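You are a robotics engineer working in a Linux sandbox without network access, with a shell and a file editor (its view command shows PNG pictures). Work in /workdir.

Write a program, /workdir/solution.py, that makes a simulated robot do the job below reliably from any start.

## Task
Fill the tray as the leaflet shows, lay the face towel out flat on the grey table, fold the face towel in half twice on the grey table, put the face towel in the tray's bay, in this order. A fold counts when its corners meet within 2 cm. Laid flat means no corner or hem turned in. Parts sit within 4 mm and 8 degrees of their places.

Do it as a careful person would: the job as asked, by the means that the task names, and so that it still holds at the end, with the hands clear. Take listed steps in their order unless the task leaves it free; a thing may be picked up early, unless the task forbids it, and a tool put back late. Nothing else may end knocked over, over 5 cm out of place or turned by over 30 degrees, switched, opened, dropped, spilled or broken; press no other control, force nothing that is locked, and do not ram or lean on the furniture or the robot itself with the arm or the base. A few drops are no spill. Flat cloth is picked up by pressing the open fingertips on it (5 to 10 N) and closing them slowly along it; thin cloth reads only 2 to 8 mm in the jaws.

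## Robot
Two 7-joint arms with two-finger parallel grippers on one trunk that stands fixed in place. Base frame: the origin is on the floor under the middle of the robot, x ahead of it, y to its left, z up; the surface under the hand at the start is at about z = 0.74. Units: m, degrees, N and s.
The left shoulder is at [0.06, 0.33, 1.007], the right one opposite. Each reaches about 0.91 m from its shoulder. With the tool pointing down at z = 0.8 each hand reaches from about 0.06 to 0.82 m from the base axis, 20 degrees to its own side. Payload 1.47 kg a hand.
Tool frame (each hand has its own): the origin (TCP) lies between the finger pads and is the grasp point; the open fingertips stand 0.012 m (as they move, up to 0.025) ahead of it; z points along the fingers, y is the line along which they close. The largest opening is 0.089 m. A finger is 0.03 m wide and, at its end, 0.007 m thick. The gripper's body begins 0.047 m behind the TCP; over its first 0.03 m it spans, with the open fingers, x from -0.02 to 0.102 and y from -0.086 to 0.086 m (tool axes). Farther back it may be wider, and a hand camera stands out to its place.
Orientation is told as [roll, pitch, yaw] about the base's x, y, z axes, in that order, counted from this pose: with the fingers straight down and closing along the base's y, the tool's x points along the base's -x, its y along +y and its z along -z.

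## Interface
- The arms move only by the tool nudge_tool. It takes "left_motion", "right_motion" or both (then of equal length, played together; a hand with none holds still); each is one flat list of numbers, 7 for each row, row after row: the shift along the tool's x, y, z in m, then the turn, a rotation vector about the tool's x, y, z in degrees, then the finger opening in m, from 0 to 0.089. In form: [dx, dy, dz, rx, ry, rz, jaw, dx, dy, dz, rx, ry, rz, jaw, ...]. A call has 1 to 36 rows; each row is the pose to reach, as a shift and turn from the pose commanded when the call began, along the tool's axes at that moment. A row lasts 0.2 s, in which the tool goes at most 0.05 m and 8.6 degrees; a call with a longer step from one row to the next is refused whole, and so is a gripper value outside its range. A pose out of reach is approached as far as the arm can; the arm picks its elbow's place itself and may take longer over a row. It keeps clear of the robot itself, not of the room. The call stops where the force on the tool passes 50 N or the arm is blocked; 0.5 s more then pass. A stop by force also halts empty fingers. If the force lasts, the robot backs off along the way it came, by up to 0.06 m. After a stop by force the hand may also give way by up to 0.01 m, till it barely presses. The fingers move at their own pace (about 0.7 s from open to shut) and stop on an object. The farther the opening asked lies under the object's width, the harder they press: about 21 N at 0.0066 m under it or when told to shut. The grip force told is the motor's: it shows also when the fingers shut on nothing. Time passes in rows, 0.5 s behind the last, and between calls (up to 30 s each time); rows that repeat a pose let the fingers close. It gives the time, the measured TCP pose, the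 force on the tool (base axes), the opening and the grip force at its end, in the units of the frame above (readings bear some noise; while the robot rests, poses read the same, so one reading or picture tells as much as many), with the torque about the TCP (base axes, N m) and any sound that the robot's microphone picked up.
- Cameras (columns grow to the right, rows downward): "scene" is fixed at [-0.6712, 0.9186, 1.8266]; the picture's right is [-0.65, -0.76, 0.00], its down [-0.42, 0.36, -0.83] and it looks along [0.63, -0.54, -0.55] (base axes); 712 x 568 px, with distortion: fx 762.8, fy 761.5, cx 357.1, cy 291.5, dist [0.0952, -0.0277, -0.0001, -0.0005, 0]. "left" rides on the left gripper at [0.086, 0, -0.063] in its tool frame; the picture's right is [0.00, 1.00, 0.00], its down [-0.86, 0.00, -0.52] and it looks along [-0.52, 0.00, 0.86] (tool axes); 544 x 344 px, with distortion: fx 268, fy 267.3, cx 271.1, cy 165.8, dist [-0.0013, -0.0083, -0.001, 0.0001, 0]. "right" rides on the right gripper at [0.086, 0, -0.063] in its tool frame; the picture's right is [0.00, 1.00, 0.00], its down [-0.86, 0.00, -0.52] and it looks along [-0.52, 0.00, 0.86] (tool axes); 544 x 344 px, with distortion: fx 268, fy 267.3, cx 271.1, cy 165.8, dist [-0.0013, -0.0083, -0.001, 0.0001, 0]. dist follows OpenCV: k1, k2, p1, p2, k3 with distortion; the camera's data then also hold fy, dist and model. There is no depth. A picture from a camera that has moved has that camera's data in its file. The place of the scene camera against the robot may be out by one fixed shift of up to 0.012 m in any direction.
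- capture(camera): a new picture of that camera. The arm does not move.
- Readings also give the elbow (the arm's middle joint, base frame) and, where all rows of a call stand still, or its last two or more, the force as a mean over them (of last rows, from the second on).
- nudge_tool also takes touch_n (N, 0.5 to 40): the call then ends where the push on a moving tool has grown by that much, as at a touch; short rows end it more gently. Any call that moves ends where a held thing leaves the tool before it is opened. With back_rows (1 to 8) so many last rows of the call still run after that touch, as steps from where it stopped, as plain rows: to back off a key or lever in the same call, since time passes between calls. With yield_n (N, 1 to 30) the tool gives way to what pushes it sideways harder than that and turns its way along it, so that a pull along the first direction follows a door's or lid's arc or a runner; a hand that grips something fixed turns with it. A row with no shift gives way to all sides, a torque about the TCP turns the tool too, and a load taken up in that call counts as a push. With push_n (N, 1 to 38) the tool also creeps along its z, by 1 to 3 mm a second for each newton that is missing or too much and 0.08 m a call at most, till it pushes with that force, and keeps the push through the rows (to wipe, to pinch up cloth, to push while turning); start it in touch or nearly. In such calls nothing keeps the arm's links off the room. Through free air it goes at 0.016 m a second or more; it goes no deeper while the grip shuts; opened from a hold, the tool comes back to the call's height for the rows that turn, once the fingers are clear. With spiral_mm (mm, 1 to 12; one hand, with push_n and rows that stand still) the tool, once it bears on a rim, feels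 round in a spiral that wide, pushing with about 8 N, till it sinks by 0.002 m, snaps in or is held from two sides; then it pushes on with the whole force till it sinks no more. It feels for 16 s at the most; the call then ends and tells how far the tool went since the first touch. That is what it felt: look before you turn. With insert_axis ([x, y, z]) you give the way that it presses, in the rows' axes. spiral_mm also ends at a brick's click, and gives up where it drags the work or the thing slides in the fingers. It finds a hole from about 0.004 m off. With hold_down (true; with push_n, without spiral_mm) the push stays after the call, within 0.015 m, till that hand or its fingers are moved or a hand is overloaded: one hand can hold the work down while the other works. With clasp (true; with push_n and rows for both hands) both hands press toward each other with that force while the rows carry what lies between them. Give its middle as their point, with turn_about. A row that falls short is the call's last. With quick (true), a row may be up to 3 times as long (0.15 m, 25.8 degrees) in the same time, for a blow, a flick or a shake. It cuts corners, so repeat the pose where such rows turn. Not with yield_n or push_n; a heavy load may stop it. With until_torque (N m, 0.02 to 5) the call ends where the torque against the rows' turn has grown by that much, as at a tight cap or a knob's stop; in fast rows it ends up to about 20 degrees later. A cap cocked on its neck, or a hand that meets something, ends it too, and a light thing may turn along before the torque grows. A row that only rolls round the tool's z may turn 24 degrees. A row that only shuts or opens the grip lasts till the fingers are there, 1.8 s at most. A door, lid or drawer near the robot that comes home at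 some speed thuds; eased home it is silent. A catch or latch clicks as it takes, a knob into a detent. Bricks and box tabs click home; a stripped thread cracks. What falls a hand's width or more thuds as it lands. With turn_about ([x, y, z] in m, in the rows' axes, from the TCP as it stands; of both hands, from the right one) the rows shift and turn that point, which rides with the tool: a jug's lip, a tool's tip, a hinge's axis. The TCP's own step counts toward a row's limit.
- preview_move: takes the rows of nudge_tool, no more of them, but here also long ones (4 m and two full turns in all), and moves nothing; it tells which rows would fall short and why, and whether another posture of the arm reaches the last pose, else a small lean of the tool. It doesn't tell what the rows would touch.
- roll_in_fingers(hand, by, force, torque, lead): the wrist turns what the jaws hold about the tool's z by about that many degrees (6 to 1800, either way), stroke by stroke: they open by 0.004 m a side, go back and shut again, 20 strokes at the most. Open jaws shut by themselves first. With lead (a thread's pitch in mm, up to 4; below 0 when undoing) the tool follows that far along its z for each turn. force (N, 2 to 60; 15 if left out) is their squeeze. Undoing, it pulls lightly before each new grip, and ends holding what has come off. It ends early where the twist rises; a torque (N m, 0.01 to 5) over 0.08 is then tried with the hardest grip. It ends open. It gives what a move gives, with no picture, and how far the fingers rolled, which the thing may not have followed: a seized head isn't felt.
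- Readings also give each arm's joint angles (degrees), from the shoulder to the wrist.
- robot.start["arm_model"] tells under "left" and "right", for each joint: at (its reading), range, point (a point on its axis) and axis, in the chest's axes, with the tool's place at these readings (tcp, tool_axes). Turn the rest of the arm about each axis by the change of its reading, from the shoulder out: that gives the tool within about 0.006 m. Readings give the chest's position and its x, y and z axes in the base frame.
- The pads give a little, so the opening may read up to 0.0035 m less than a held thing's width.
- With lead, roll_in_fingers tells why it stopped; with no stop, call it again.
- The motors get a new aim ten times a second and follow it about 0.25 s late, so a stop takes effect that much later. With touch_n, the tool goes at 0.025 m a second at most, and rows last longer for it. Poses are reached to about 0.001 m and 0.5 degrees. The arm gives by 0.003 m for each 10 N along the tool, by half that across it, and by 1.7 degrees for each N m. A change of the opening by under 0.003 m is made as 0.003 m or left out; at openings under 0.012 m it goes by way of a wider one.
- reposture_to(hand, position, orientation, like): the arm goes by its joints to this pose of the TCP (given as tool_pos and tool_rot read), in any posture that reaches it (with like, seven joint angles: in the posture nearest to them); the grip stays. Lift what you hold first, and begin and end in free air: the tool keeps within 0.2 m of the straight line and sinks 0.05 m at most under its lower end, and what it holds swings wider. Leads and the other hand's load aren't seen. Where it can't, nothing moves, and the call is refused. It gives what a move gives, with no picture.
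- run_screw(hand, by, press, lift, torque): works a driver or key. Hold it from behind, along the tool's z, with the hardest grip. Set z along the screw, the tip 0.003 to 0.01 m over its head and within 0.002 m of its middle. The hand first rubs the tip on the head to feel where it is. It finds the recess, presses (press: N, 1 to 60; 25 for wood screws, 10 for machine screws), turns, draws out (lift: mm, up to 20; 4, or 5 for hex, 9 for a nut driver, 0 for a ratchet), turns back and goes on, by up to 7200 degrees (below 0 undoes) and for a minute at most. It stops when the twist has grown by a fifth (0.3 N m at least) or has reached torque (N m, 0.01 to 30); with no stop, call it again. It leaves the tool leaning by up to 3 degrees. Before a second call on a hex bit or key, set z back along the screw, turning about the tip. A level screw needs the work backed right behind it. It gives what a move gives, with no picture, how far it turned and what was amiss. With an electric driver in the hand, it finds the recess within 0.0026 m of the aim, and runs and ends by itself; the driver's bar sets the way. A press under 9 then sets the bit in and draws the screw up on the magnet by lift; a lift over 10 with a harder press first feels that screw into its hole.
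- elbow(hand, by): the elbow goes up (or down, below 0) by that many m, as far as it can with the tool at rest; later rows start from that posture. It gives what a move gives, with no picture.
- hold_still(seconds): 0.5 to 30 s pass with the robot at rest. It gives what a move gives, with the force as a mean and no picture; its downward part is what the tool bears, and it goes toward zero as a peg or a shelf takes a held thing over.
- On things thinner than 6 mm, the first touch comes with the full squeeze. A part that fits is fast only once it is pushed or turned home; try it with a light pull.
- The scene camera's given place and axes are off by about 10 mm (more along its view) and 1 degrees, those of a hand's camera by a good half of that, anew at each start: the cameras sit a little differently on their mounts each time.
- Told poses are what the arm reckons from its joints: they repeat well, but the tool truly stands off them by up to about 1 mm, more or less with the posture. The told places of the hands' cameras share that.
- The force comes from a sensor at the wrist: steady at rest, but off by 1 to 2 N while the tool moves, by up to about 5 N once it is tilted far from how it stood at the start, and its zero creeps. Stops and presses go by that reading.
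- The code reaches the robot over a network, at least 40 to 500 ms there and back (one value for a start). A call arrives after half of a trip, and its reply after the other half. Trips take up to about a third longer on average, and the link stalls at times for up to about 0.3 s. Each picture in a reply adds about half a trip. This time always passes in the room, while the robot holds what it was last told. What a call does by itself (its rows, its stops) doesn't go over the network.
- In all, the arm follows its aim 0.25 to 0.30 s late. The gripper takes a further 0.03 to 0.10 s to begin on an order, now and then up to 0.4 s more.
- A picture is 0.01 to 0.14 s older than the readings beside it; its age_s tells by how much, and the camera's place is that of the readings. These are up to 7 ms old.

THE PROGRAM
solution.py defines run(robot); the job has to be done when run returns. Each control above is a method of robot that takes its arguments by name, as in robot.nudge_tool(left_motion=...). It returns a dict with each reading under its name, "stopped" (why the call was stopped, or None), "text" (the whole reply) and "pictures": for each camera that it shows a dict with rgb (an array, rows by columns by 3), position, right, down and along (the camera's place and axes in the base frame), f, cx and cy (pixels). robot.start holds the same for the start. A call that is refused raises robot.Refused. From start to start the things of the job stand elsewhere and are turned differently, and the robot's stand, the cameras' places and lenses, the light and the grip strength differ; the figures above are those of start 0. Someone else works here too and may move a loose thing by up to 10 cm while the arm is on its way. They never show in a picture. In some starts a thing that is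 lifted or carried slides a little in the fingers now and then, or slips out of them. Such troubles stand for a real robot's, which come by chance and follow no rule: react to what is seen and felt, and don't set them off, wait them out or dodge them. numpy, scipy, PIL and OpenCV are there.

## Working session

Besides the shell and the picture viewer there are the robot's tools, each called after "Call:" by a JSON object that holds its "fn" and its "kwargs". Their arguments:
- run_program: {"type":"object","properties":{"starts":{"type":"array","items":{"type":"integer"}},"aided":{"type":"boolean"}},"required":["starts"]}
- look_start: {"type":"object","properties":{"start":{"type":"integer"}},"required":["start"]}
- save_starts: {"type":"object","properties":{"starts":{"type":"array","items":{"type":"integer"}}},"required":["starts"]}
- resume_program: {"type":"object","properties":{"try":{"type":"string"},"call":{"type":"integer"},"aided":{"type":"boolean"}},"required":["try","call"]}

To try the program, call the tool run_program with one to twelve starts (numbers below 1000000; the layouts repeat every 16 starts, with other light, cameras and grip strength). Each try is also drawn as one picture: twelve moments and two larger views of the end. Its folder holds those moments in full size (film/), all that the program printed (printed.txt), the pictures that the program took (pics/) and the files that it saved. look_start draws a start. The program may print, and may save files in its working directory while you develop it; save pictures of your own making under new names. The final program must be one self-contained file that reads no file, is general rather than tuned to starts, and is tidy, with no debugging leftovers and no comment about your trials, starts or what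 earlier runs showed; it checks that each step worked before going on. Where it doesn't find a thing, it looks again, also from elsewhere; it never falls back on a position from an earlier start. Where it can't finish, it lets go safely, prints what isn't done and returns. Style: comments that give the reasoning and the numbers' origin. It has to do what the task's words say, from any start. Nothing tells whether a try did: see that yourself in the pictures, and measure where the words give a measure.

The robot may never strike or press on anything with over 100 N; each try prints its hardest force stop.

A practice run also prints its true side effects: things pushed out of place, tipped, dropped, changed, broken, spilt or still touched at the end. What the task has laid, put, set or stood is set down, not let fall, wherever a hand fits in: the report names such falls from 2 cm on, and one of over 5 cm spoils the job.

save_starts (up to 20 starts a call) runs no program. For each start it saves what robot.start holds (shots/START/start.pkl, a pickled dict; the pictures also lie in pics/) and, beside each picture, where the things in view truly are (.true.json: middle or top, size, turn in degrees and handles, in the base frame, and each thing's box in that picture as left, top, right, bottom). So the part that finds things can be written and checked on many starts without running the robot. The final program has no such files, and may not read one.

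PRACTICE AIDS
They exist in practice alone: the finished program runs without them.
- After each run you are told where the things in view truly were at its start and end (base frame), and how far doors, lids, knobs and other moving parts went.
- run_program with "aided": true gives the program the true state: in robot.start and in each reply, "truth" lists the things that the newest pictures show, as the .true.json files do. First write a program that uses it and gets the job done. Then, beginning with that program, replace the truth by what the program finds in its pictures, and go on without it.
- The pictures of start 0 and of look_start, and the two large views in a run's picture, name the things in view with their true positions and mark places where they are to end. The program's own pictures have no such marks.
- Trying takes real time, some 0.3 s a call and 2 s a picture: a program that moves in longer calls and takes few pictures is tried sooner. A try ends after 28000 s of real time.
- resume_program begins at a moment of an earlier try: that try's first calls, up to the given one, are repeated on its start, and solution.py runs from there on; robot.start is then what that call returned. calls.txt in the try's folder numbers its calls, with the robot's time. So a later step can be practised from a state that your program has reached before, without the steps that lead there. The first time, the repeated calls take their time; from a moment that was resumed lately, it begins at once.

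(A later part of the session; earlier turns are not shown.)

```bash
cd /workdir; cat src/40_things.py src/45_cloth.py
```

```text
# ---------------------------------------------------------------------------------------
# The tray, its parts and the leaflet. Their sizes are measured in calibrated pictures.
# ---------------------------------------------------------------------------------------

# The tray's own axes: u from its middle toward the row of pockets, v to the left of that.
TRAY_HALF = (0.145, 0.118)
WALL_TOP, BLOCK_TOP, TRAY_FLOOR, DISH_FLOOR = 0.022, 0.018, 0.006, 0.0135
BLOCK_U, POCKET_U, BAY_U = 0.071, 0.1083, -0.034
BAY_HALF = (0.103, 0.110)

# body: height of the coloured part; top: radius of the flat top; pocket: its v in the tray;
# grip: height of the fingertips on the part, such that they stay over the 12 mm deep pocket.
# The order is the leaflet's. It also brings each bottle in between lower neighbours.
Part = namedtuple("Part", "name stuff radius height body top pocket grip")
DISH, SOAP, *BOTTLES = PARTS = (
    Part("soap dish", "grey", 0.028, 0.0225, 0.0225, 0.028, 0.083, 0.0135),
    Part("soap", "yellow", 0.0205, 0.0215, 0.0215, 0.0203, 0.083, 0.011),
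    Part("foot soak jar", "blue", 0.019, 0.052, 0.040, 0.0168, -0.092, 0.022),
    Part("lip balm", "orange", 0.010, 0.0623, 0.049, 0.0098, -0.010, 0.034),
    Part("body oil", "green", 0.013, 0.0723, 0.056, 0.0078, -0.047, 0.036),
    Part("bath foam", "pink", 0.015, 0.085, 0.066, 0.0088, 0.029, 0.045))
PLAY = 0.001                                  # a pocket's radius over its part's

# The leaflet's face, from the middle of its lower edge: half its width, its lean, its height.
LEAFLET = (0.21, 0.134, 0.265)
RING = np.array([heading(a) for a in np.arange(32) * 11.25])


class Spot(namedtuple("Spot", "x y yaw")):
    """Where a thing stands on the table; turns its own coordinates into the base's and back."""

    def world(self, local):
        return np.asarray(local) @ turn(UP * self.yaw).T + [self.x, self.y, TABLE]

    def local(self, points):
        return (np.asarray(points) - [self.x, self.y, TABLE]) @ turn(UP * self.yaw)


def plan_grid(low, high, pitch, z):
    """Points of a level rectangle; the first index runs along x, the second along y."""
    x, y = np.meshgrid(*[np.arange(low[k], high[k], pitch) for k in (0, 1)], indexing="ij")
    return np.stack([x, y, np.full_like(x, z)], -1)


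WORK_AREA = (np.array([0.15, -0.75]), np.array([1.05, 0.85]))   # what the hands can get at


def spot_tray(views):
    """The tray's rough place: the best fit of a wooden rectangle with grey round it."""
    pitch, best = 0.005, (0.0, None)
    grid = plan_grid(*WORK_AREA, pitch, TABLE + BLOCK_TOP)
    wood = sum(np.nan_to_num(2 * v.at(v.shows("wood"), grid) - 1) for v in views).clip(-1, 1)
    grey = sum(np.nan_to_num(v.at(v.shows("grey"), grid)) for v in views).clip(0, 1)
    patch = plan_grid((-0.22, -0.22), (0.221, 0.221), pitch, 0.0)
    for yaw in range(-40, 41, 4):             # the pockets face away from the robot
        out = (np.abs(patch @ turn(UP * yaw))[..., :2] - TRAY_HALF).max(-1)
        inside, around = out < 0, (out > 0) & (out < 0.025)
        score = sum(cv2.filter2D(image, -1, (part / part.sum()).astype(np.float32),
                                 borderType=cv2.BORDER_CONSTANT)
                    for image, part in ((wood, inside), (grey / 2, around)))
        at = np.unravel_index(np.argmax(score), score.shape)
        best = max(best, (score[at], Spot(*grid[at][:2], yaw)), key=lambda b: b[0])
    return best[1] if best[0] > 0.8 else None   # a whole tray scores 1.5


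def tray_edges(tray, view, reach):
    """Points of the tray (its own axes) with the pixel and normal of their edge in a view."""
    (long, wide), eye = TRAY_HALF, tray.local(view.place)
    corners = np.array([[long, -wide, 0], [long, wide, 0], [-long, wide, 0], [-long, -wide, 0]])
    outline, outward = [], []
    for k, normal in enumerate(RING[::8]):
        side = np.linspace(corners[k], corners[(k + 1) % 4], 32)[1:-1]
        if (eye - corners[k]) @ normal < 0:   # seen from outside, a wall ends at the table
            side[:, 2] = np.where(side[:, 0] > BLOCK_U, BLOCK_TOP, WALL_TOP)
        outline.append(side)
        outward.append(np.tile(normal, (len(side), 1)))
    kinds = [(view.warmth, np.vstack(outline), np.vstack(outward), "grey")]
    if reach <= 6:                            # farther off, one pocket is taken for another
        pockets = [p for p in PARTS if p is not SOAP]
        rims = [[POCKET_U, p.pocket, BLOCK_TOP] + RING * (p.radius + PLAY) for p in pockets]
        kinds.append((view.light, np.vstack(rims), np.tile(-RING, (len(pockets), 1)), "wood"))
    found = []
    for image, points, normals, beyond in kinds:
        ok, pixels, across = view.edges(image, tray.world(points),
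                                        normals @ turn(UP * tray.yaw).T, reach, 0.03)
        # The colours to both sides tell the tray's edges from those of things before it.
        ok &= sample(view.shows("wood"), pixels - 3 * across) > 0.5
        ok &= sample(view.shows(beyond), pixels + 4 * across) > 0.5
        found.append((points[ok], pixels[ok], across[ok]))
    return [np.vstack(column) for column in zip(*found)]


def fit_tray(tray, views, reaches, calibrate=False):
    """Fits the tray to its edges in views of one camera, and with calibrate that camera's
    mount too. Gives the tray and how many edge points lie within a pixel of it."""
    mount = views[0].mount
    for reach in reaches:
        edges = [tray_edges(tray, view, reach) for view in views]

        def misses(x):
            spot, error = Spot(*x[:3]), x[3:] if calibrate else mount
            off = [np.sum((view.project(spot.world(points), error) - pixels) * across, 1)
                   for view, (points, pixels, across) in zip(views, edges)]
            # What the edges leave open stays near: the mounts err by some 8 mm and 0.6 degrees.
            return np.concatenate(off + [(x - np.r_[tray, np.zeros(6)][:len(x)]) / scale])

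        scale = np.array([0.02, 0.02, 3.0] + [0.008] * 3 + [0.6] * 3)[:9 if calibrate else 3]
        fit = least_squares(misses, np.r_[tray, mount][:len(scale)], loss="cauchy",
                            f_scale=max(0.5, reach / 5), x_scale=scale)
        tray = Spot(*fit.x[:3])
        if calibrate:
            mount[:] = fit.x[3:]
    return tray, int(np.sum(np.abs(fit.fun[:-len(scale)]) < 1.0))


def spot_table_edge(views, tray):
    """The x of the table's near edge left of the tray: the first straight break in the grey."""
    grid = plan_grid((tray.x - 0.36, tray.y + 0.14), (tray.x - 0.10, tray.y + 0.6), 0.002, TABLE)
    breaks = np.zeros(len(grid) - 4)
    for view in views:
        light, strength = (view.at(view.masked(image), grid) for image in (view.light, view.strength))
        step = np.abs(np.log(light[4:] / light[:-4])) + np.abs(strength[4:] - strength[:-4])
        # The share of the line, as far as it is in sight, along which light or colour jump.
        breaks = np.maximum(breaks, np.sum(step > 0.15, 1) / np.maximum(np.isfinite(step).sum(1), 100))
    lines = ndimage.label(breaks > 0.8)[0]
    return float(grid[2:-2, 0, 0][lines == lines.max()].mean()) if lines.any() else None


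def leaflet_face(across, up):
    """Points of the leaflet's face (its own axes); across runs -1 to 1, up 0 to 1."""
    across, up = np.broadcast_arrays(across, up)
    return np.stack([up * LEAFLET[1], across * LEAFLET[0], up * LEAFLET[2]], -1)


def spot_leaflet(views, tray):
    """The leaflet stands beyond the tray: an outline with print inside and bare table outside."""
    along, up = np.linspace(-1, 1, 15), np.linspace(0.03, 0.4, 6)

    def outline(by):
        return np.vstack([leaflet_face(along, -by), leaflet_face(-1 - by, up), leaflet_face(1 + by, up)])

    points = np.vstack([outline(0.0), outline(0.07), outline(-0.25)])
    weights = np.repeat([1.0, -1.2, 0.5], len(points) // 3)
    lines = []
    for view in views:
        # Print and edges are sharp, shadows are soft.
        plain = np.abs(view.light - cv2.GaussianBlur(view.light, (0, 0), 1.5)) < 0.025
        lines.append(view.masked(np.exp(-(ndimage.distance_transform_edt(plain) / 2.5) ** 2)))
    spot = Spot(tray.x + 0.3, tray.y + 0.25, 0.0)
    for wide, pitch, turned, step in (((0.18, 0.3), 0.01, 30, 3.0), ((0.015, 0.02), 0.003, 3, 1.0)):
        grid = plan_grid(spot[:2] - np.array(wide), spot[:2] + np.array(wide), pitch, TABLE)
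        grid, tries = grid.reshape(-1, 1, 3), []
        for yaw in spot.yaw + np.arange(-turned, turned + 0.1, step):
            placed = grid + points @ turn(UP * yaw).T
            score = sum(np.nan_to_num(v.at(image, placed)) for v, image in zip(views, lines)) @ weights
            tries.append((score.max(), Spot(*grid[np.argmax(score), 0, :2], yaw)))
        score, spot = max(tries)
    return spot if score > 12 else None       # as if 12 outline points met a line


def top_image(view, part):
    """An image in which a part's top stands out: tops are white, but for the soap's."""
    return view.warmth if part is SOAP else view.white


def fit_top(view, part, foot, reach=4):
    """Fits a standing part's foot to the round edge of its top. Gives the foot and the share
    of the edge that lies within a pixel."""
    rim = RING * part.top + UP * part.height
    for reach in (reach, 2):
        ok, pixels, across = view.edges(top_image(view, part), foot + rim, RING, reach, 0.04)
        if ok.sum() < 8:
            return foot, 0.0
        fit = least_squares(lambda xy: np.sum((view.project(at_height(xy, foot[2]) + rim[ok])
                                               - pixels[ok]) * across[ok], 1),
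                            foot[:2], loss="cauchy", f_scale=0.5, x_scale=0.001)
        foot = at_height(fit.x, foot[2])
    return foot, np.sum(np.abs(fit.fun) < 1.3) / len(RING)


def body_colour(view, part, foot):
    """How much of the side that a standing part turns to the camera has the part's colour."""
    toward = bearing(view.place - foot)
    points = [foot + heading(toward + a) * part.radius * 0.7 + UP * part.body * f
              for a in (-50, 0, 50) for f in (0.3, 0.55, 0.8)]
    return float(np.mean(np.nan_to_num(view.at(view.shows(part.stuff), np.array(points)))))


def spot_tops(view, part, low, high, base=TABLE):
    """Feet of the places in a rectangle where a view has a top of the part's size and height."""
    pitch = 0.002
    grid = plan_grid(low, high, pitch, base + part.height)
    plan = np.nan_to_num(view.at(view.masked(top_image(view, part)), grid), nan=0.0)
    steps = [[np.roll(plan, np.round(-ray[:2] * r / pitch).astype(int), (0, 1))
              for r in (part.top - 0.003, part.top + 0.003)] for ray in RING[::2]]
    # Brighter inside than outside nearly all round: 13 of 16 rays.
    contrast = np.partition([inner - outer for inner, outer in steps], 3, axis=0)[3]
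    peaks = (contrast > 0.08) & (contrast == ndimage.maximum_filter(contrast, 9))
    order = np.argsort(-contrast[peaks])[:8]
    fits = [fit_top(view, part, at_height(point, base)) for point in grid[peaks][order]]
    return [foot for foot, share in fits if share > 0.7]


def spot_lying(view, part, base):
    """A bottle on its side: the middle of its body and the bearing of its axis, or None."""
    blobs, count = ndimage.label(ndimage.binary_opening(view.shows(part.stuff) > 0, iterations=2))
    patch, best = plan_grid((-0.06, -0.06), (0.0605, 0.0605), 0.0015, 0.0), (0.55, None, 0)
    for label in 1 + np.argsort(-np.bincount(blobs.ravel(), minlength=count + 1)[1:])[:3]:
        rough = view.on_plane(np.argwhere(blobs == label).mean(0)[::-1], base + part.radius)
        colour = np.nan_to_num(view.at(view.shows(part.stuff), rough + patch))
        for axis in range(0, 180, 3):
            out = (np.abs(patch @ turn(UP * axis))[..., :2] - [part.body / 2, part.radius]).max(-1)
            inside, around = out < 0, (out > 0) & (out < 0.006)
            # A perfect match scores 1.
            score = cv2.filter2D(colour, -1, np.float32(inside / inside.sum() - around / around.sum()))
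            at = np.unravel_index(np.argmax(score), score.shape)
            best = best_of([best, (score[at], rough + patch[at], axis)])
    log('lying', part.name, rnd(best[0], 2), best[1] is not None and rnd(best[1]), best[2])  #DEV
    return None if best[1] is None else best[1:]


def cap_bearing(views, part, middle, axis):
    """Which end of a lying bottle is capped: white plastic lies beyond the colour there, and
    shaded table beyond the other. The hand shades some views, so all of them have a say."""
    cap = plan_grid((part.body / 2 + 0.003, -part.top / 2),
                    (part.height - part.body / 2 - 0.001, part.top / 2), 0.002, 0.0)
    one, other = (middle + cap @ turn(UP * way).T for way in (axis, axis + 180))
    return axis + 180 * (sum(np.nansum(v.at(v.white, one) - v.at(v.white, other)) for v in views) < 0)

# ---------------------------------------------------------------------------------------
# Seeing the towel
# ---------------------------------------------------------------------------------------

SIDE, LAYER = 0.297, 0.006                    # the spread towel's side; the thickness of a layer

# A point of the outline that stands out. inward halves its angle; corner, 0 to 1, tells how
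# much it looks like one of the towel's own corners and not like the end of a fold.
Vertex = namedtuple("Vertex", "point inward corner")


def fit_line(points):
    """A point of the best line through points, and its direction from the first to the last."""
    middle = points.mean(0)
    way = np.linalg.svd(points - middle, full_matrices=False)[2][0]
    return middle, way * np.sign(way @ (points[-1] - points[0]))


def meeting(one, other):
    """Where two level lines cross."""
    (a, u), (b, v) = one, other
    slant = np.cross(u, v)[2]
    return a + u * np.cross(b - a, v)[2] / (slant if abs(slant) > 1e-3 else 1e-3)


def sides_of(corners):
    """A quadrangle's sides: right, far, left, near."""
    return np.linalg.norm(corners - np.roll(corners, -1, 0), axis=1)


class Cloth:
    """The towel in views that differ by a shift of the camera. outline runs round it
    anticlockwise in 1 mm steps, or is None where they don't show it."""

    def __init__(self, views, around):
        self.views, self.outline, pitch = views, None, 0.001
        grid = plan_grid(around[:2] - 0.33, around[:2] + 0.33, pitch, TABLE + LAYER / 2)
        # How purple a pixel is: 0 on the table, 1 on the towel. Half-way is the towel's edge.
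        self.purple = [v.masked(np.clip(v.strength * np.cos(np.radians(v.hue - 63)) / 0.39, 0, 1)
                                * (np.abs(v.hue - 63) < 40)) for v in views]
        plans = [v.at(image, grid) for v, image in zip(views, self.purple)]
        plan = np.nan_to_num(np.fmin.reduce(plans))   # any view that sees past it rules it out
        solid = ndimage.binary_opening(ndimage.gaussian_filter(plan, 0.8) > 0.5)
        rims = cv2.findContours(np.uint8(solid), cv2.RETR_EXTERNAL, cv2.CHAIN_APPROX_NONE)[0]
        rim = max(rims, key=cv2.contourArea, default=None)
        if rim is None or cv2.contourArea(rim) * pitch ** 2 < 0.1 * SIDE ** 2:
            return
        self.share = cv2.contourArea(rim) * pitch ** 2 / SIDE ** 2
        points = ndimage.gaussian_filter1d(grid[rim[:, 0, 1], rim[:, 0, 0]], 1.0, axis=0, mode="wrap")
        if np.cross(points, np.roll(points, -1, 0))[:, 2].sum() < 0:
            points = points[::-1]
        run = np.r_[0, np.cumsum(np.linalg.norm(np.diff(points, axis=0), axis=1))]
        self.outline = np.column_stack([np.interp(np.arange(0, run[-1], pitch), run, c) for c in points.T])
        self.middle = (self.outline.min(0) + self.outline.max(0)) / 2
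        # The weave, freed from shading, for matching the views.
        self.weave = []
        for view in views:
            light = np.log(view.rgb.sum(2))
            fine = cv2.GaussianBlur(light, (0, 0), 0.7) - cv2.GaussianBlur(light, (0, 0), 3.0)
            self.weave.append(view.masked(fine / np.sqrt(cv2.GaussianBlur(fine ** 2, (0, 0), 3.0) + 1e-6)))

    def lift(self, point):
        """The point of the cloth that the view most nearly overhead shows at a place of the
        plan: along that ray, where a 16 mm patch of weave and outline agrees in all views."""
        seeing = [k for k, v in enumerate(self.views) if np.isfinite(v.at(self.purple[k], point))]
        first = min(seeing or [0], key=lambda k: span(self.views[k].place - point))
        eye, heights = self.views[first].place, TABLE + np.arange(-0.004, 0.08, 0.001)
        patch = point + plan_grid((-0.008, -0.008), (0.0081, 0.0081), 0.001, 0.0).reshape(-1, 3)
        rays = eye + (patch - eye) * ((heights - eye[2]) / (point[2] - eye[2]))[:, None, None]
        weave, purple = (np.array([v.at(image, rays) for v, image in zip(self.views, images)])
                         for images in (self.weave, self.purple))
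        misses = np.nan_to_num(((weave - weave[first]) * purple[first]) ** 2, nan=1.5)
        misses += np.nan_to_num(10 * (purple - purple[first]) ** 2)
        return rays[np.argmin(misses.sum((0, 2)))].mean(0)

    def stretch(self, first, last):
        return self.outline[np.arange(first, last) % len(self.outline)]

    @cached_property
    def vertices(self):
        """Where the outline turns by 30 degrees or more within 20 mm to each side."""
        before, after = (np.roll(self.outline, k, 0) - self.outline for k in (20, -20))
        bend = np.degrees(np.arctan2(np.cross(after, before)[:, 2], -np.sum(before * after, 1)))
        found = []
        for k in np.flatnonzero((bend > 30) & (bend == ndimage.maximum_filter1d(bend, 41, mode="wrap"))):
            sides = self.stretch(k - 36, k - 5), self.stretch(k + 6, k + 37)
            lines = [fit_line(side) for side in sides]
            angle = np.degrees(np.arccos(np.clip(-lines[0][1] @ lines[1][1], -1, 1)))
            crooked = max(np.abs(np.cross(s - a, u)[:, 2]).max() for s, (a, u) in zip(sides, lines))
            blunt = span(meeting(*lines) - self.outline[k])
            inward = unit(lines[1][1] - lines[0][1])
            near, far = (self.lift(self.outline[k] + inward * d) for d in (0.012, 0.028))
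            # A corner is square, sharp, straight-sided and one layer high.
            odd = [(angle - 90) / 20, max(blunt - 0.002, 0) / 0.005, crooked / 0.004,
                   max(near[2] - TABLE - LAYER - 0.002, 0) / 0.003, max(far[2] - TABLE - LAYER, 0) / 0.016]
            found.append(Vertex(near - inward * 0.012, inward, float(np.exp(-np.sum(np.square(odd)) / 2))))
            self.notes = getattr(self, 'notes', []) + [(angle, blunt * 1e3, crooked * 1e3, (near[2] - TABLE) * 1e3, (far[2] - TABLE) * 1e3)]  #DEV
        return found

    def quadrangle(self):
        """The corners of the four lines that the outline follows, anticlockwise from the near
        right one, and how far the outline strays from those lines."""
        box = cv2.boxPoints(cv2.minAreaRect(np.float32(self.outline[:, :2])))
        ends = sorted(np.argmin(np.linalg.norm(self.outline[:, :2] - b, axis=1)) for b in box)
        ends.append(ends[0] + len(self.outline))
        if np.diff(ends).min() < 40:
            return None, 1.0
        sides = [self.stretch(a, b) for a, b in zip(ends, ends[1:])]
        lines = [fit_line(side[8:-8]) for side in sides]
        corners = np.array([meeting(lines[k - 1], lines[k]) for k in range(4)])
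        stray = max(np.abs(np.cross(s - a, u)[:, 2]).max() for s, (a, u) in zip(sides, lines))
        stray = max(stray, *(span(c - s[0]) for c, s in zip(corners, sides)))
        return np.roll(corners, -np.argmin(corners[:, 0] + corners[:, 1]), 0), stray

    def flat(self):
        """The corners if it lies spread out, else None. Cloth does not stretch, so a ridge or a
        turned-in hem shows as a short side, and a turned-in corner as a dent."""
        corners, stray = self.quadrangle()
        log('  quad', corners is not None and rnd(sides_of(corners)), 'stray %.4f share %.3f' % (stray, self.share))  #DEV
        return corners if stray < 0.0075 and sides_of(corners).min() > SIDE - 0.008 else None

    def relief(self, corners):
        """The cloth's height over the table within a quadrangle, in 1 mm steps from its first
        corner, ahead and to the left: where the weave of all views agrees best."""
        steps = np.round(sides_of(corners)[:2] * 1000).astype(int)
        grid = np.linspace(*np.linspace(corners[[0, 3]], corners[[1, 2]], steps[0]).swapaxes(0, 1),
                           steps[1], axis=1)
        heights, misses = np.arange(0.0, 0.05, 0.001), []
        for height in heights:
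            grid[..., 2] = TABLE + height
            weave = [view.at(image, grid) for view, image in zip(self.views, self.weave)]
            pairs = np.square(np.subtract(weave, np.roll(weave, 1, 0)))
            # Where no two views see a point, it counts as a poor match.
            miss = (np.nansum(pairs, 0) + 0.4) / (np.isfinite(pairs).sum(0) + 0.3)
            misses.append(ndimage.gaussian_filter(miss, 3.0))
        return heights[np.argmin(misses, 0)]
```

```bash
cd /workdir; cat src/50_room.py src/60_fill.py
```

```text
# ---------------------------------------------------------------------------------------
# What stands where, and moving among it
# ---------------------------------------------------------------------------------------

OVER_ALL = TABLE + 0.115                      # 24 mm over the tallest part in its pocket


class Room:
    """Keeps the places of the things on the table up to date and the hands clear of them."""

    def __init__(self, arms):
        self.arms = arms
        self.tray = self.leaflet = self.edge = None
        self.feet = {}                        # standing part: the middle of its underside
        self.seated = set()                   # parts that are in their places

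    def surface(self, point):
        """The point under this one at which a part would come to rest."""
        u, v, _ = self.tray.local(point)
        if abs(u) > TRAY_HALF[0] or abs(v) > TRAY_HALF[1]:
            return at_height(point, TABLE)
        sunk = u < BLOCK_U or any(np.hypot(u - POCKET_U, v - p.pocket) < p.radius / 2 for p in PARTS)
        return at_height(point, TABLE + (TRAY_FLOOR if sunk else BLOCK_TOP))

    def gap(self, centres, radii, but=()):
        """The least distance of balls from the things on the table, but for those named."""
        gaps = [np.full(len(radii), 1.0)]
        if self.tray and self.tray not in but:
            local = self.tray.local(centres)
            out = np.c_[np.abs(local[:, :2]) - TRAY_HALF, local[:, 2] - WALL_TOP]
            hollow = (np.abs(local[:, :2] - [BAY_U, 0.0]) - BAY_HALF).max(1)
            gaps.append(np.hypot(np.linalg.norm(np.maximum(out, 0), axis=1), np.minimum(hollow, 0)))
        if self.leaflet:                      # taken as a solid wedge on its 0.193 deep base
            local = self.leaflet.local(centres)
            face = local @ unit([-LEAFLET[2], 0.0, LEAFLET[1]])
            out = np.c_[np.maximum(face, local[:, 0] - 0.193), np.abs(local[:, 1]) - LEAFLET[0],
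                        local[:, 2] - LEAFLET[2]]
            gaps.append(np.linalg.norm(np.maximum(out, 0), axis=1) + np.minimum(out.max(1), 0))
        for part, foot in self.feet.items():
            if part not in but:
                off = centres - foot
                for radius, height in ((part.radius, part.body), (part.top, part.height)):
                    out = np.c_[np.hypot(off[:, 0], off[:, 1]) - radius, off[:, 2] - height]
                    gaps.append(np.linalg.norm(np.maximum(out, 0), axis=1))
        return float((np.min(gaps, 0) - radii).min())

    def route(self, hand, goal, height=OVER_ALL):
        """Up, across and down to a goal; round the leaflet on the robot's side if need be."""
        up, over = (at_least(p, height) for p in (self.arms.pose(hand), goal))
        across = self.arms.rows({hand: [up, over]})[hand]
        halfway = min(across, key=lambda p: np.linalg.norm(2 * p.tip - up.tip - over.tip))
        routes = []
        for back in (0.0, 0.05, 0.1, 0.15, 0.2):
            way = [up, drawn_in(hand, halfway._replace(tip=halfway.tip - [back, 0, 0])), over]
            gap = min(self.gap(*hand_balls(p)) for p in self.arms.rows({hand: way})[hand])
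            routes.append((min(gap, 0.02) - back / 100, way + [goal]))
            if gap >= 0.02:
                break
        return max(routes, key=lambda r: r[0])[1]

    def travel(self, goals):
        """Takes empty hands to poses. An arm that has wound itself up is set right by its
        joints, high up and near its shoulder, where the swing of that meets nothing."""
        self.arms.go({hand: self.route(hand, goal) for hand, goal in goals.items()}, 0.045)
        for hand, goal in goals.items():
            if not self.arms.near(hand, goal) and not self.arms.wound(hand):
                self.arms.go({hand: self.route(hand, goal)})
            if self.arms.wound(hand) or not self.arms.near(hand, goal):
                way = bearing(goal.tip - SHOULDER[hand])
                home = Pose(at_height(SHOULDER[hand], TABLE + 0.3) + heading(way) * 0.38,
                            facing(way + 180), self.arms.jaw[hand])
                log('UNWIND', hand, self.arms.now[hand + '_joint angles'])  #DEV
                self.arms.go({hand: self.route(hand, home)}, 0.045)
                self.arms.unwind(hand, home)
                log('  unwound', hand, self.arms.now[hand + '_joint angles'])  #DEV
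                if not self.arms.go({hand: self.route(hand, goal)}, 0.045):
                    raise Unfinished(f"the {hand} arm cannot get to {np.round(goal.tip, 2)}")

    def carry(self, hand, goal, load, radius):
        """Carries a part to above a goal, no higher than 22 mm over what lies on the way, so
        that it does not fall far if it slips. load: points of its axis, in the tool's axes."""
        def clear(pose):
            centres, radii = hand_balls(pose)
            centres = np.vstack([centres, pose.tip + load @ pose.axes.T])
            radii = np.r_[radii, np.full(len(load), radius)]
            return min(self.gap(centres, radii), np.min(centres[:, 2] - radii) - TABLE) > 0.022

        start = self.arms.pose(hand)
        halfway = self.route(hand, goal)[1]
        halfway = halfway._replace(tip=at_height(halfway.tip, goal.tip[2]))
        low = [start] + [drawn_in(hand, p) for p in self.arms.rows({hand: [halfway, goal]}, 0.025)[hand]]
        lifts = [next((h for h in np.arange(0.01, 0.125, 0.01) if clear(raised(p, h))), 0.12) for p in low]
        return self.arms.go({hand: [raised(p, h) for p, h in
                                    zip(low, ndimage.maximum_filter1d(lifts, 3))]}, 0.03)

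    def vantage(self, hand, target, distance, twist=0.0):
        """A looking pose, with the wrist turned by twist from the middle of its range."""
        target = at_height(target, TABLE)
        return looking(hand, target, distance, bearing(target - SHOULDER[hand]) + 180.0 + twist)

    def view(self, hand, target, distance, twist=0.0):
        self.travel({hand: self.vantage(hand, target, distance, twist)})
        return self.arms.look(hand)

    def parking(self, hand):
        """Out at its own side, high over the table."""
        return self.vantage(hand, [0.42, SHOULDER[hand][1] * (2.0 if hand == "left" else 1.5)], 0.40)

    def park(self, hand):
        self.travel({hand: self.parking(hand)})

    def depth(self, right, left):
        """The x up to which the table is free of the leaflet between two values of y."""
        if self.leaflet is None:
            return self.edge + 0.37
        foot = self.leaflet.world(leaflet_face(np.linspace(-1, 1, 22), 0.0))
        return min(foot[(foot[:, 1] > right) & (foot[:, 1] < left), 0], default=self.edge + 0.6)

    def survey(self):
        """Finds the tray, calibrates both cameras on it, then finds the leaflet and the parts."""
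        views = {hand: [] for hand in HANDS}
        # From 0.45 up, a picture covers 0.55 of the table's depth and 0.9 of its width.
        for x, y in ((0.68, 0.27), (0.44, 0.30), (0.55, 0.18), (0.55, 0.48)):
            self.travel({h: self.vantage(h, [x, y * np.sign(SHOULDER[h][1])], 0.45) for h in HANDS})
            for hand in HANDS:
                views[hand].append(self.arms.look(hand))
            self.tray = spot_tray(views["left"] + views["right"])
            if self.tray and len(views["left"]) > 1:
                break
        if self.tray is None:
            raise Unfinished("the tray was not found")
        wide = views["left"] + views["right"]
        for hand, rounds in (("left", ((0.30, -60), (0.28, 60), (0.22, 0))),
                             ("right", ((0.28, 75), (0.28, -75), (0.19, 0)))):
            self.park(OTHER[hand])
            views[hand] += self.calibrate(hand, views[hand], rounds)
        self.leaflet = spot_leaflet(wide, self.tray)
        self.edge = spot_table_edge(wide, self.tray)
        self.spot_parts(views["right"])
        log('tray', rnd(self.tray), 'edge', self.edge, 'leaflet', self.leaflet and rnd(self.leaflet), {p.name: rnd(f) for p, f in self.feet.items()})  #DEV

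    def calibrate(self, hand, earlier, rounds):
        """Turning the camera parts its sideways error from the tray's place, and changing its
        height parts its tilt from its shift. If the fit is poor, the tray was moved meanwhile."""
        for _ in range(3):
            views = [self.view(hand, self.tray.world([0.05, 0, 0]), distance, twist)
                     for distance, twist in rounds]
            self.arms.mount[hand][:] = 0.0
            self.tray = spot_tray(views[-2:]) or self.tray
            self.tray = fit_tray(self.tray, earlier + views, (25, 10, 6, 3, 3), True)[0]
            counts = [fit_tray(self.tray, [view], (3,))[1] for view in views]
            log('calibrated', hand, rnd(self.arms.mount[hand] * [1e3, 1e3, 1e3, 1, 1, 1], 1), rnd(self.tray, 4), counts)  #DEV
            if min(counts) > 90:              # of 280 edge points, a picture shows about 200
                return views
            earlier = []
        raise Unfinished(f"the {hand} camera could not be calibrated on the tray")

    def on_leaflet(self, view, point):
        if self.leaflet is None:
            return False
        corners = self.leaflet.world(leaflet_face(np.array([-1, 1, 1, -1]), np.array([0, 0, 1, 1])))
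        rim = np.vstack([np.linspace(corners[k - 1], corners[k], 8) for k in range(4)])
        return cv2.pointPolygonTest(np.float32(view.project(rim)),
                                    tuple(np.float32(view.project(point))), False) > 0

    def spot_parts(self, views, bases=(TABLE,)):
        """Brings the places of the loose standing parts up to date. A top counts where the
        part was before, or where some view shows the part's colour under it."""
        for part in [p for p in PARTS if p not in self.seated]:
            known, found = self.feet.get(part), []
            for view in views:
                middle = view.on_plane(view.centre, TABLE)[:2]
                wide = 1.1 * (view.place[2] - TABLE)
                for base in bases:
                    for foot in spot_tops(view, part, middle - wide, middle + wide, base):
                        foot, share = fit_top(view, part, self.surface(foot))
                        colour = max(body_colour(other, part, foot) for other in views)
                        same = known is not None and span(foot - known) < 0.004
                        if share > 0.7 and (same or colour > 0.25) and self.may_lie(view, foot):
                            found.append((same + colour - np.linalg.norm(view.place - foot), foot))
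            if found:
                self.feet[part] = max(found, key=lambda f: f[0])[1]

    def may_lie(self, view, point):
        """Whether a part seen there is real: not print on the leaflet, not on another table."""
        return (np.all(point[:2] > WORK_AREA[0]) and np.all(point[:2] < WORK_AREA[1])
                and not self.on_leaflet(view, point))

    def search(self, part, last=None):
        """Looks for a part round a place, then over all the table on the tray's side. A
        standing part is noted; of a fallen bottle, the middle and the cap's bearing are given."""
        last = self.feet.pop(part, last)
        places = [] if last is None else [(last, 0.3, 0), (last + [0.08, -0.05, 0], 0.33, 50)]
        places += [(self.tray.world([u, v, 0]), 0.4, twist) for u, v, twist in (
            (0.25, -0.2, 0), (-0.05, -0.25, 40), (0.1, -0.38, -40), (0.3, -0.05, 0), (0.0, 0.15, 0))]
        views = []
        for place, distance, twist in places:
            views = views[-2:] + [self.view("right", place, distance, twist)]
            self.spot_parts(views, (TABLE, TABLE + BLOCK_TOP))
            lying = part in BOTTLES and part not in self.feet and spot_lying(views[-1], part, TABLE)
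            if lying and self.may_lie(views[-1], lying[0]):
                # Seen aslant, a standing bottle looks the same, so look from straight above.
                views.append(self.view("right", lying[0], 0.22))
                self.spot_parts(views[-2:], (TABLE, TABLE + BLOCK_TOP))
                lying = spot_lying(views[-1], part, self.surface(lying[0])[2])
                if lying and part not in self.feet:
                    return lying[0], cap_bearing(views, part, *lying)
            if part in self.feet:
                return None
        raise Unfinished(f"the {part.name} was not found")

    def track_tray(self, view):
        """Refits the tray in a close view. Tells whether it still stands about where it did."""
        tray, count = fit_tray(self.tray, [view], (6, 3))
        log('track', count, rnd((np.array(tray) - self.tray) * [1e3, 1e3, 1], 2))  #DEV
        if count < 60:                        # less than two pockets' worth of edge points
            return False
        self.move_tray(tray)
        return True

    def refind_tray(self, hand):
        for distance, twist in ((0.38, 0), (0.42, 50), (0.42, -50)):
            view = self.view(hand, self.tray.world([0.03, 0, 0]), distance, twist)
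            rough = spot_tray([view])
            if rough:
                tray, count = fit_tray(rough, [view], (15, 6, 3))
                if count > 60:
                    return self.move_tray(tray)
        raise Unfinished("the tray was lost from sight")

    def move_tray(self, tray):
        for part in self.seated:
            self.feet[part] = tray.world(self.tray.local(self.feet[part]))
        self.tray = tray


# ---------------------------------------------------------------------------------------
# Filling the tray. The parts stand on the right, so the right hand does it.
# ---------------------------------------------------------------------------------------

class Filler:
    HAND = "right"
    LOOSE = 0.016                             # the jaws pass a part with 8 mm to each side
    ROOMY = 0.015                             # more room round the hand than this gains nothing

    def __init__(self, room):
        self.room, self.arms = room, room.arms

    def seat(self, part):
        """Where a part's foot belongs, and how deep that lies under the rim round it."""
        if part is SOAP:
            return self.room.feet[DISH] + UP * DISH_FLOOR, DISH.height - DISH_FLOOR
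        return self.room.tray.world([POCKET_U, part.pocket, TRAY_FLOOR]), BLOCK_TOP - TRAY_FLOOR

    def ease(self, hold, but=()):
        """Scores a hold that is come to from above, in metres of room; -1 is out of reach."""
        if not (twist_ok(self.HAND, hold) and in_reach(self.HAND, hold)
                and in_reach(self.HAND, raised(hold, 0.11))):
            return -1.0
        loose = opened(hold, hold.jaw + self.LOOSE)
        gap = min(self.room.gap(*hand_balls(raised(loose, h)), but) for h in (0, 0.02, 0.05, 0.1))
        return min(gap, self.ROOMY) - 2e-5 * abs(wrist_twist(self.HAND, hold) - 180)

    def best_hold(self, part, foot, tilt):
        """The score and pose of the best hold on a part that stands at foot, with the fingers
        tilted about their closing line. Parts are round, so the yaw is free."""
        in_place = foot[2] > TABLE and self.room.tray.local(foot)[0] > BLOCK_U
        but = (part, DISH, self.room.tray) if in_place else (part,)
        yaws = bearing(foot - SHOULDER[self.HAND]) + np.arange(50, 311, 10)
        holds = [Pose(foot + UP * part.grip, facing(y, tilt, y), 2 * part.radius) for y in yaws]
        return best_of((self.ease(hold, but), hold) for hold in holds)

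    def best_spare(self, part, tilt, under, twists):
        """The score and pose for setting a part down on free table beside the tray. under is
        the point, in the tool's axes, that is to meet the table."""
        options = []
        for spot in self.room.tray.world(plan_grid((-0.04, -0.32), (0.2, -0.19), 0.06, 0.0)).reshape(-1, 3):
            free = self.room.gap(spot[None] + UP * 0.02, np.array([0.05]))
            for yaw in bearing(spot - SHOULDER[self.HAND]) + np.array(twists):
                axes = facing(yaw, tilt, yaw)
                hold = Pose(spot - axes @ under, axes, 2 * part.radius)
                options.append((min(self.ease(hold), free), hold))
        return best_of(options)

    def plan(self, part):
        """The least tilt at which the hand has reach and room at both ends of the move."""
        best = (-0.5, None)
        for tilt in (0, -8, 8, -16, 16, -24, 24, -32, 32, -40, -48):
            if best[0] < self.ROOMY - 2e-4 * abs(tilt):
                ends = [self.best_hold(part, foot, tilt)[0] for foot in (self.room.feet[part], self.seat(part)[0])]
                best = best_of([best, (min(ends) - 2e-4 * abs(tilt), tilt)])
        log('plan', part.name, rnd(best[0], 4), best[1])  #DEV
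        if best[1] is None:
            raise Unfinished(f"the {part.name} or its place is out of reach")
        return best[1]

    def take(self, hold, top):
        """Comes down on a part whose top is at that height and grips it. Tells if that worked."""
        hand, loose = self.HAND, opened(hold, hold.jaw + self.LOOSE)
        self.arms.go({hand: at_least(loose, top + 0.015)})
        if self.arms.go({hand: loose}, step=0.005, touch_n=5.0) and self.arms.grip(hand, hold.jaw):
            return True
        log('grip failed', self.arms.width(hand))  #DEV
        self.arms.release(hand, loose.jaw)
        return False

    def let_go(self, hold):
        self.arms.release(self.HAND, hold.jaw + 0.012)
        self.arms.go({self.HAND: at_least(self.arms.pose(self.HAND), OVER_ALL)}, step=0.025)

    def set_down(self, part, goal, load):
        """Carries the held part to a pose over bare table and lowers it till it touches."""
        hand = self.HAND
        self.room.carry(hand, goal, load, part.radius)
        if self.arms.holds(hand, goal.jaw):
            here = self.arms.pose(hand)
            down = here._replace(tip=at_height(here.tip, goal.tip[2] - 0.006))
            self.arms.go({hand: down}, step=0.003, touch_n=3.0)
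        self.let_go(goal)

    def pick(self, part):
        """One attempt to take a standing part. Gives the tilt of the hold, or None."""
        hand, room = self.HAND, self.room
        tilt, planned = self.plan(part), dict(room.feet)
        hold = self.best_hold(part, planned[part], tilt)[1]
        room.travel({hand: at_least(opened(hold, hold.jaw + self.LOOSE), OVER_ALL)})
        view = self.arms.look(hand)
        room.spot_parts([view])
        foot, share = fit_top(view, part, room.feet[part])
        devpart(self.arms, 'seen', part, foot, share, 'yaw', round(yaw_and_swing(hold.axes)[0]))  #DEV
        if share < 0.6:
            del room.feet[part]
        elif all(span(room.feet[p] - planned.get(p, UP)) < 0.008 for p in room.feet):   # none moved
            if self.take(hold._replace(tip=foot + UP * part.grip), foot[2] + part.height):
                del room.feet[part]
                return tilt
        return None

    def stand_up(self, part, middle, cap):
        """Takes a fallen bottle aslant from its cap's end and turns it upright about the jaws'
        closing line. The 90 degrees are shared out so that the camera clears the table both
        times. Where the arm cannot come from that end, it only lays the bottle more handily."""
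        rest = self.room.surface(middle)
        foot = middle - heading(cap) * part.body / 2
        ways = [(0, -55, 35, (100, 140, 180, 220, 260)), (180, 30, -60, (150, 180, 210))]
        ways += [(flip, tilt, tilt, twists) for tilt in (0, -25, 20)
                 for flip, twists in ((0, (180,)), (180, (50, 310)))]
        options = []
        for flip, tilt, then, twists in ways:
            corner = 0.002 + 0.015 * abs(np.sin(np.radians(tilt)))   # of the 30 mm wide finger
            hold = Pose(rest + UP * corner, facing(cap + flip, tilt, cap + flip), 2 * part.radius)
            under = ((foot if then != tilt else rest) - hold.tip) @ hold.axes
            score, goal = self.best_spare(part, then, under, twists)
            options.append((min(score, self.ease(hold)) - 0.008 * (then == tilt), hold, goal))
        score, hold, goal = best_of(options)
        log('stand up', rnd(score, 4), rnd(hold.tip), rnd(hold.axes[:, 2], 2), rnd(goal.tip), rnd(goal.axes[:, 2], 2))  #DEV
        if score < -0.5:
            raise Unfinished(f"the {part.name} has fallen out of reach")
        self.room.travel({self.HAND: at_least(opened(hold, hold.jaw + self.LOOSE), OVER_ALL)})
        if self.take(hold, middle[2] + part.radius + 0.01):
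            axis = foot + np.outer([part.radius / 2, part.height - part.radius / 2], heading(cap))
            self.set_down(part, goal, (axis - hold.tip) @ hold.axes)

    def insert(self, hold, depth):
        """Lowers the held part into its place. Tells whether it went past the rim."""
        hand = self.HAND

        def lower():
            here = self.arms.pose(hand)
            self.arms.go({hand: here._replace(tip=at_height(here.tip, hold.tip[2] - 0.003))},
                         step=0.002, touch_n=4.0)
            log('touch', rnd((self.arms.pose(hand).tip - hold.tip) * 1e3, 1))  #DEV
            return self.arms.pose(hand).tip[2] - hold.tip[2] < 0.45 * depth

        self.arms.go({hand: raised(hold, depth + 0.008)}, step=0.025)
        if lower() or lower():                # brushing the rim also ends the first descent
            return True
        here = self.arms.pose(hand)
        self.arms.play({hand: [here] * 4}, push_n=6.0, spiral_mm=4.0,
                       insert_axis=[float(v) for v in -here.axes[2]])
        log('spiral', rnd((self.arms.pose(hand).tip - hold.tip) * 1e3, 1))  #DEV
        return self.arms.pose(hand).tip[2] - hold.tip[2] < 0.45 * depth

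    def place(self, part, tilt):
        """One attempt to set the held part in. Whatever happens, the hand ends empty."""
        hand, room = self.HAND, self.room
        hold = self.best_hold(part, self.seat(part)[0], tilt)[1]
        up = hold.axes[2]                     # the part's axis, in the tool's axes
        load = np.outer(np.array([part.radius, part.height]) - part.grip, up)
        there = room.carry(hand, raised(hold, 0.04), load, part.radius)
        if not self.arms.holds(hand, hold.jaw):
            log('LOST', part.name, (truth() or {}).get(TN[part.name]))  #DEV
            return self.let_go(hold)
        view = self.arms.look(hand)
        steady = there and room.track_tray(view)
        if steady and part is SOAP:
            room.feet[DISH] = fit_top(view, DISH, room.feet[DISH])[0]
        devpart(self.arms, 'in hand', part, self.arms.pose(hand).tip - UP * part.grip, 0, 'yaw', round(yaw_and_swing(hold.axes)[0]))  #DEV
        seat, depth = self.seat(part)
        hold = hold._replace(tip=seat + UP * part.grip)
        if steady and self.insert(hold, depth):
            self.let_go(hold)
            foot, share = fit_top(self.arms.look(hand), part, seat)
            devpart(self.arms, 'placed', part, foot, share, 'vs seat', rnd((foot - seat) * 1e3, 1))  #DEV
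            if self.is_seated(part, foot, share):
                room.feet[part] = seat
                room.seated.add(part)
        else:
            # It has slid in the fingers, or the tray has been moved: start afresh.
            log('PUT BACK', part.name, there, steady)  #DEV
            self.set_down(part, self.best_spare(part, tilt, -up * part.grip, (90, 135, 180, 225, 270))[1], load)
            room.refind_tray(hand)

    def is_seated(self, part, foot, share):
        """A part on the rim would show 8 mm too high, which reads as 4 mm or more aside."""
        return share > 0.6 and span(foot - self.seat(part)[0]) < 0.0035

    def fill(self, part):
        room, last = self.room, None
        for _ in range(14):                   # a fall costs up to three rounds
            lying = None if part in room.feet else room.search(part, last)
            if lying:
                self.stand_up(part, *lying)
            elif part in room.feet and self.is_seated(part, room.feet[part], 1.0):
                room.seated.add(part)
            elif (tilt := self.pick(part)) is not None:
                self.place(part, tilt)
            if part in room.seated:
                return
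            last = at_height(self.arms.pose(self.HAND).tip, TABLE)
        raise Unfinished(f"the {part.name} could not be set into its place")

    def run(self):
        for part in PARTS:
            self.fill(part)
```

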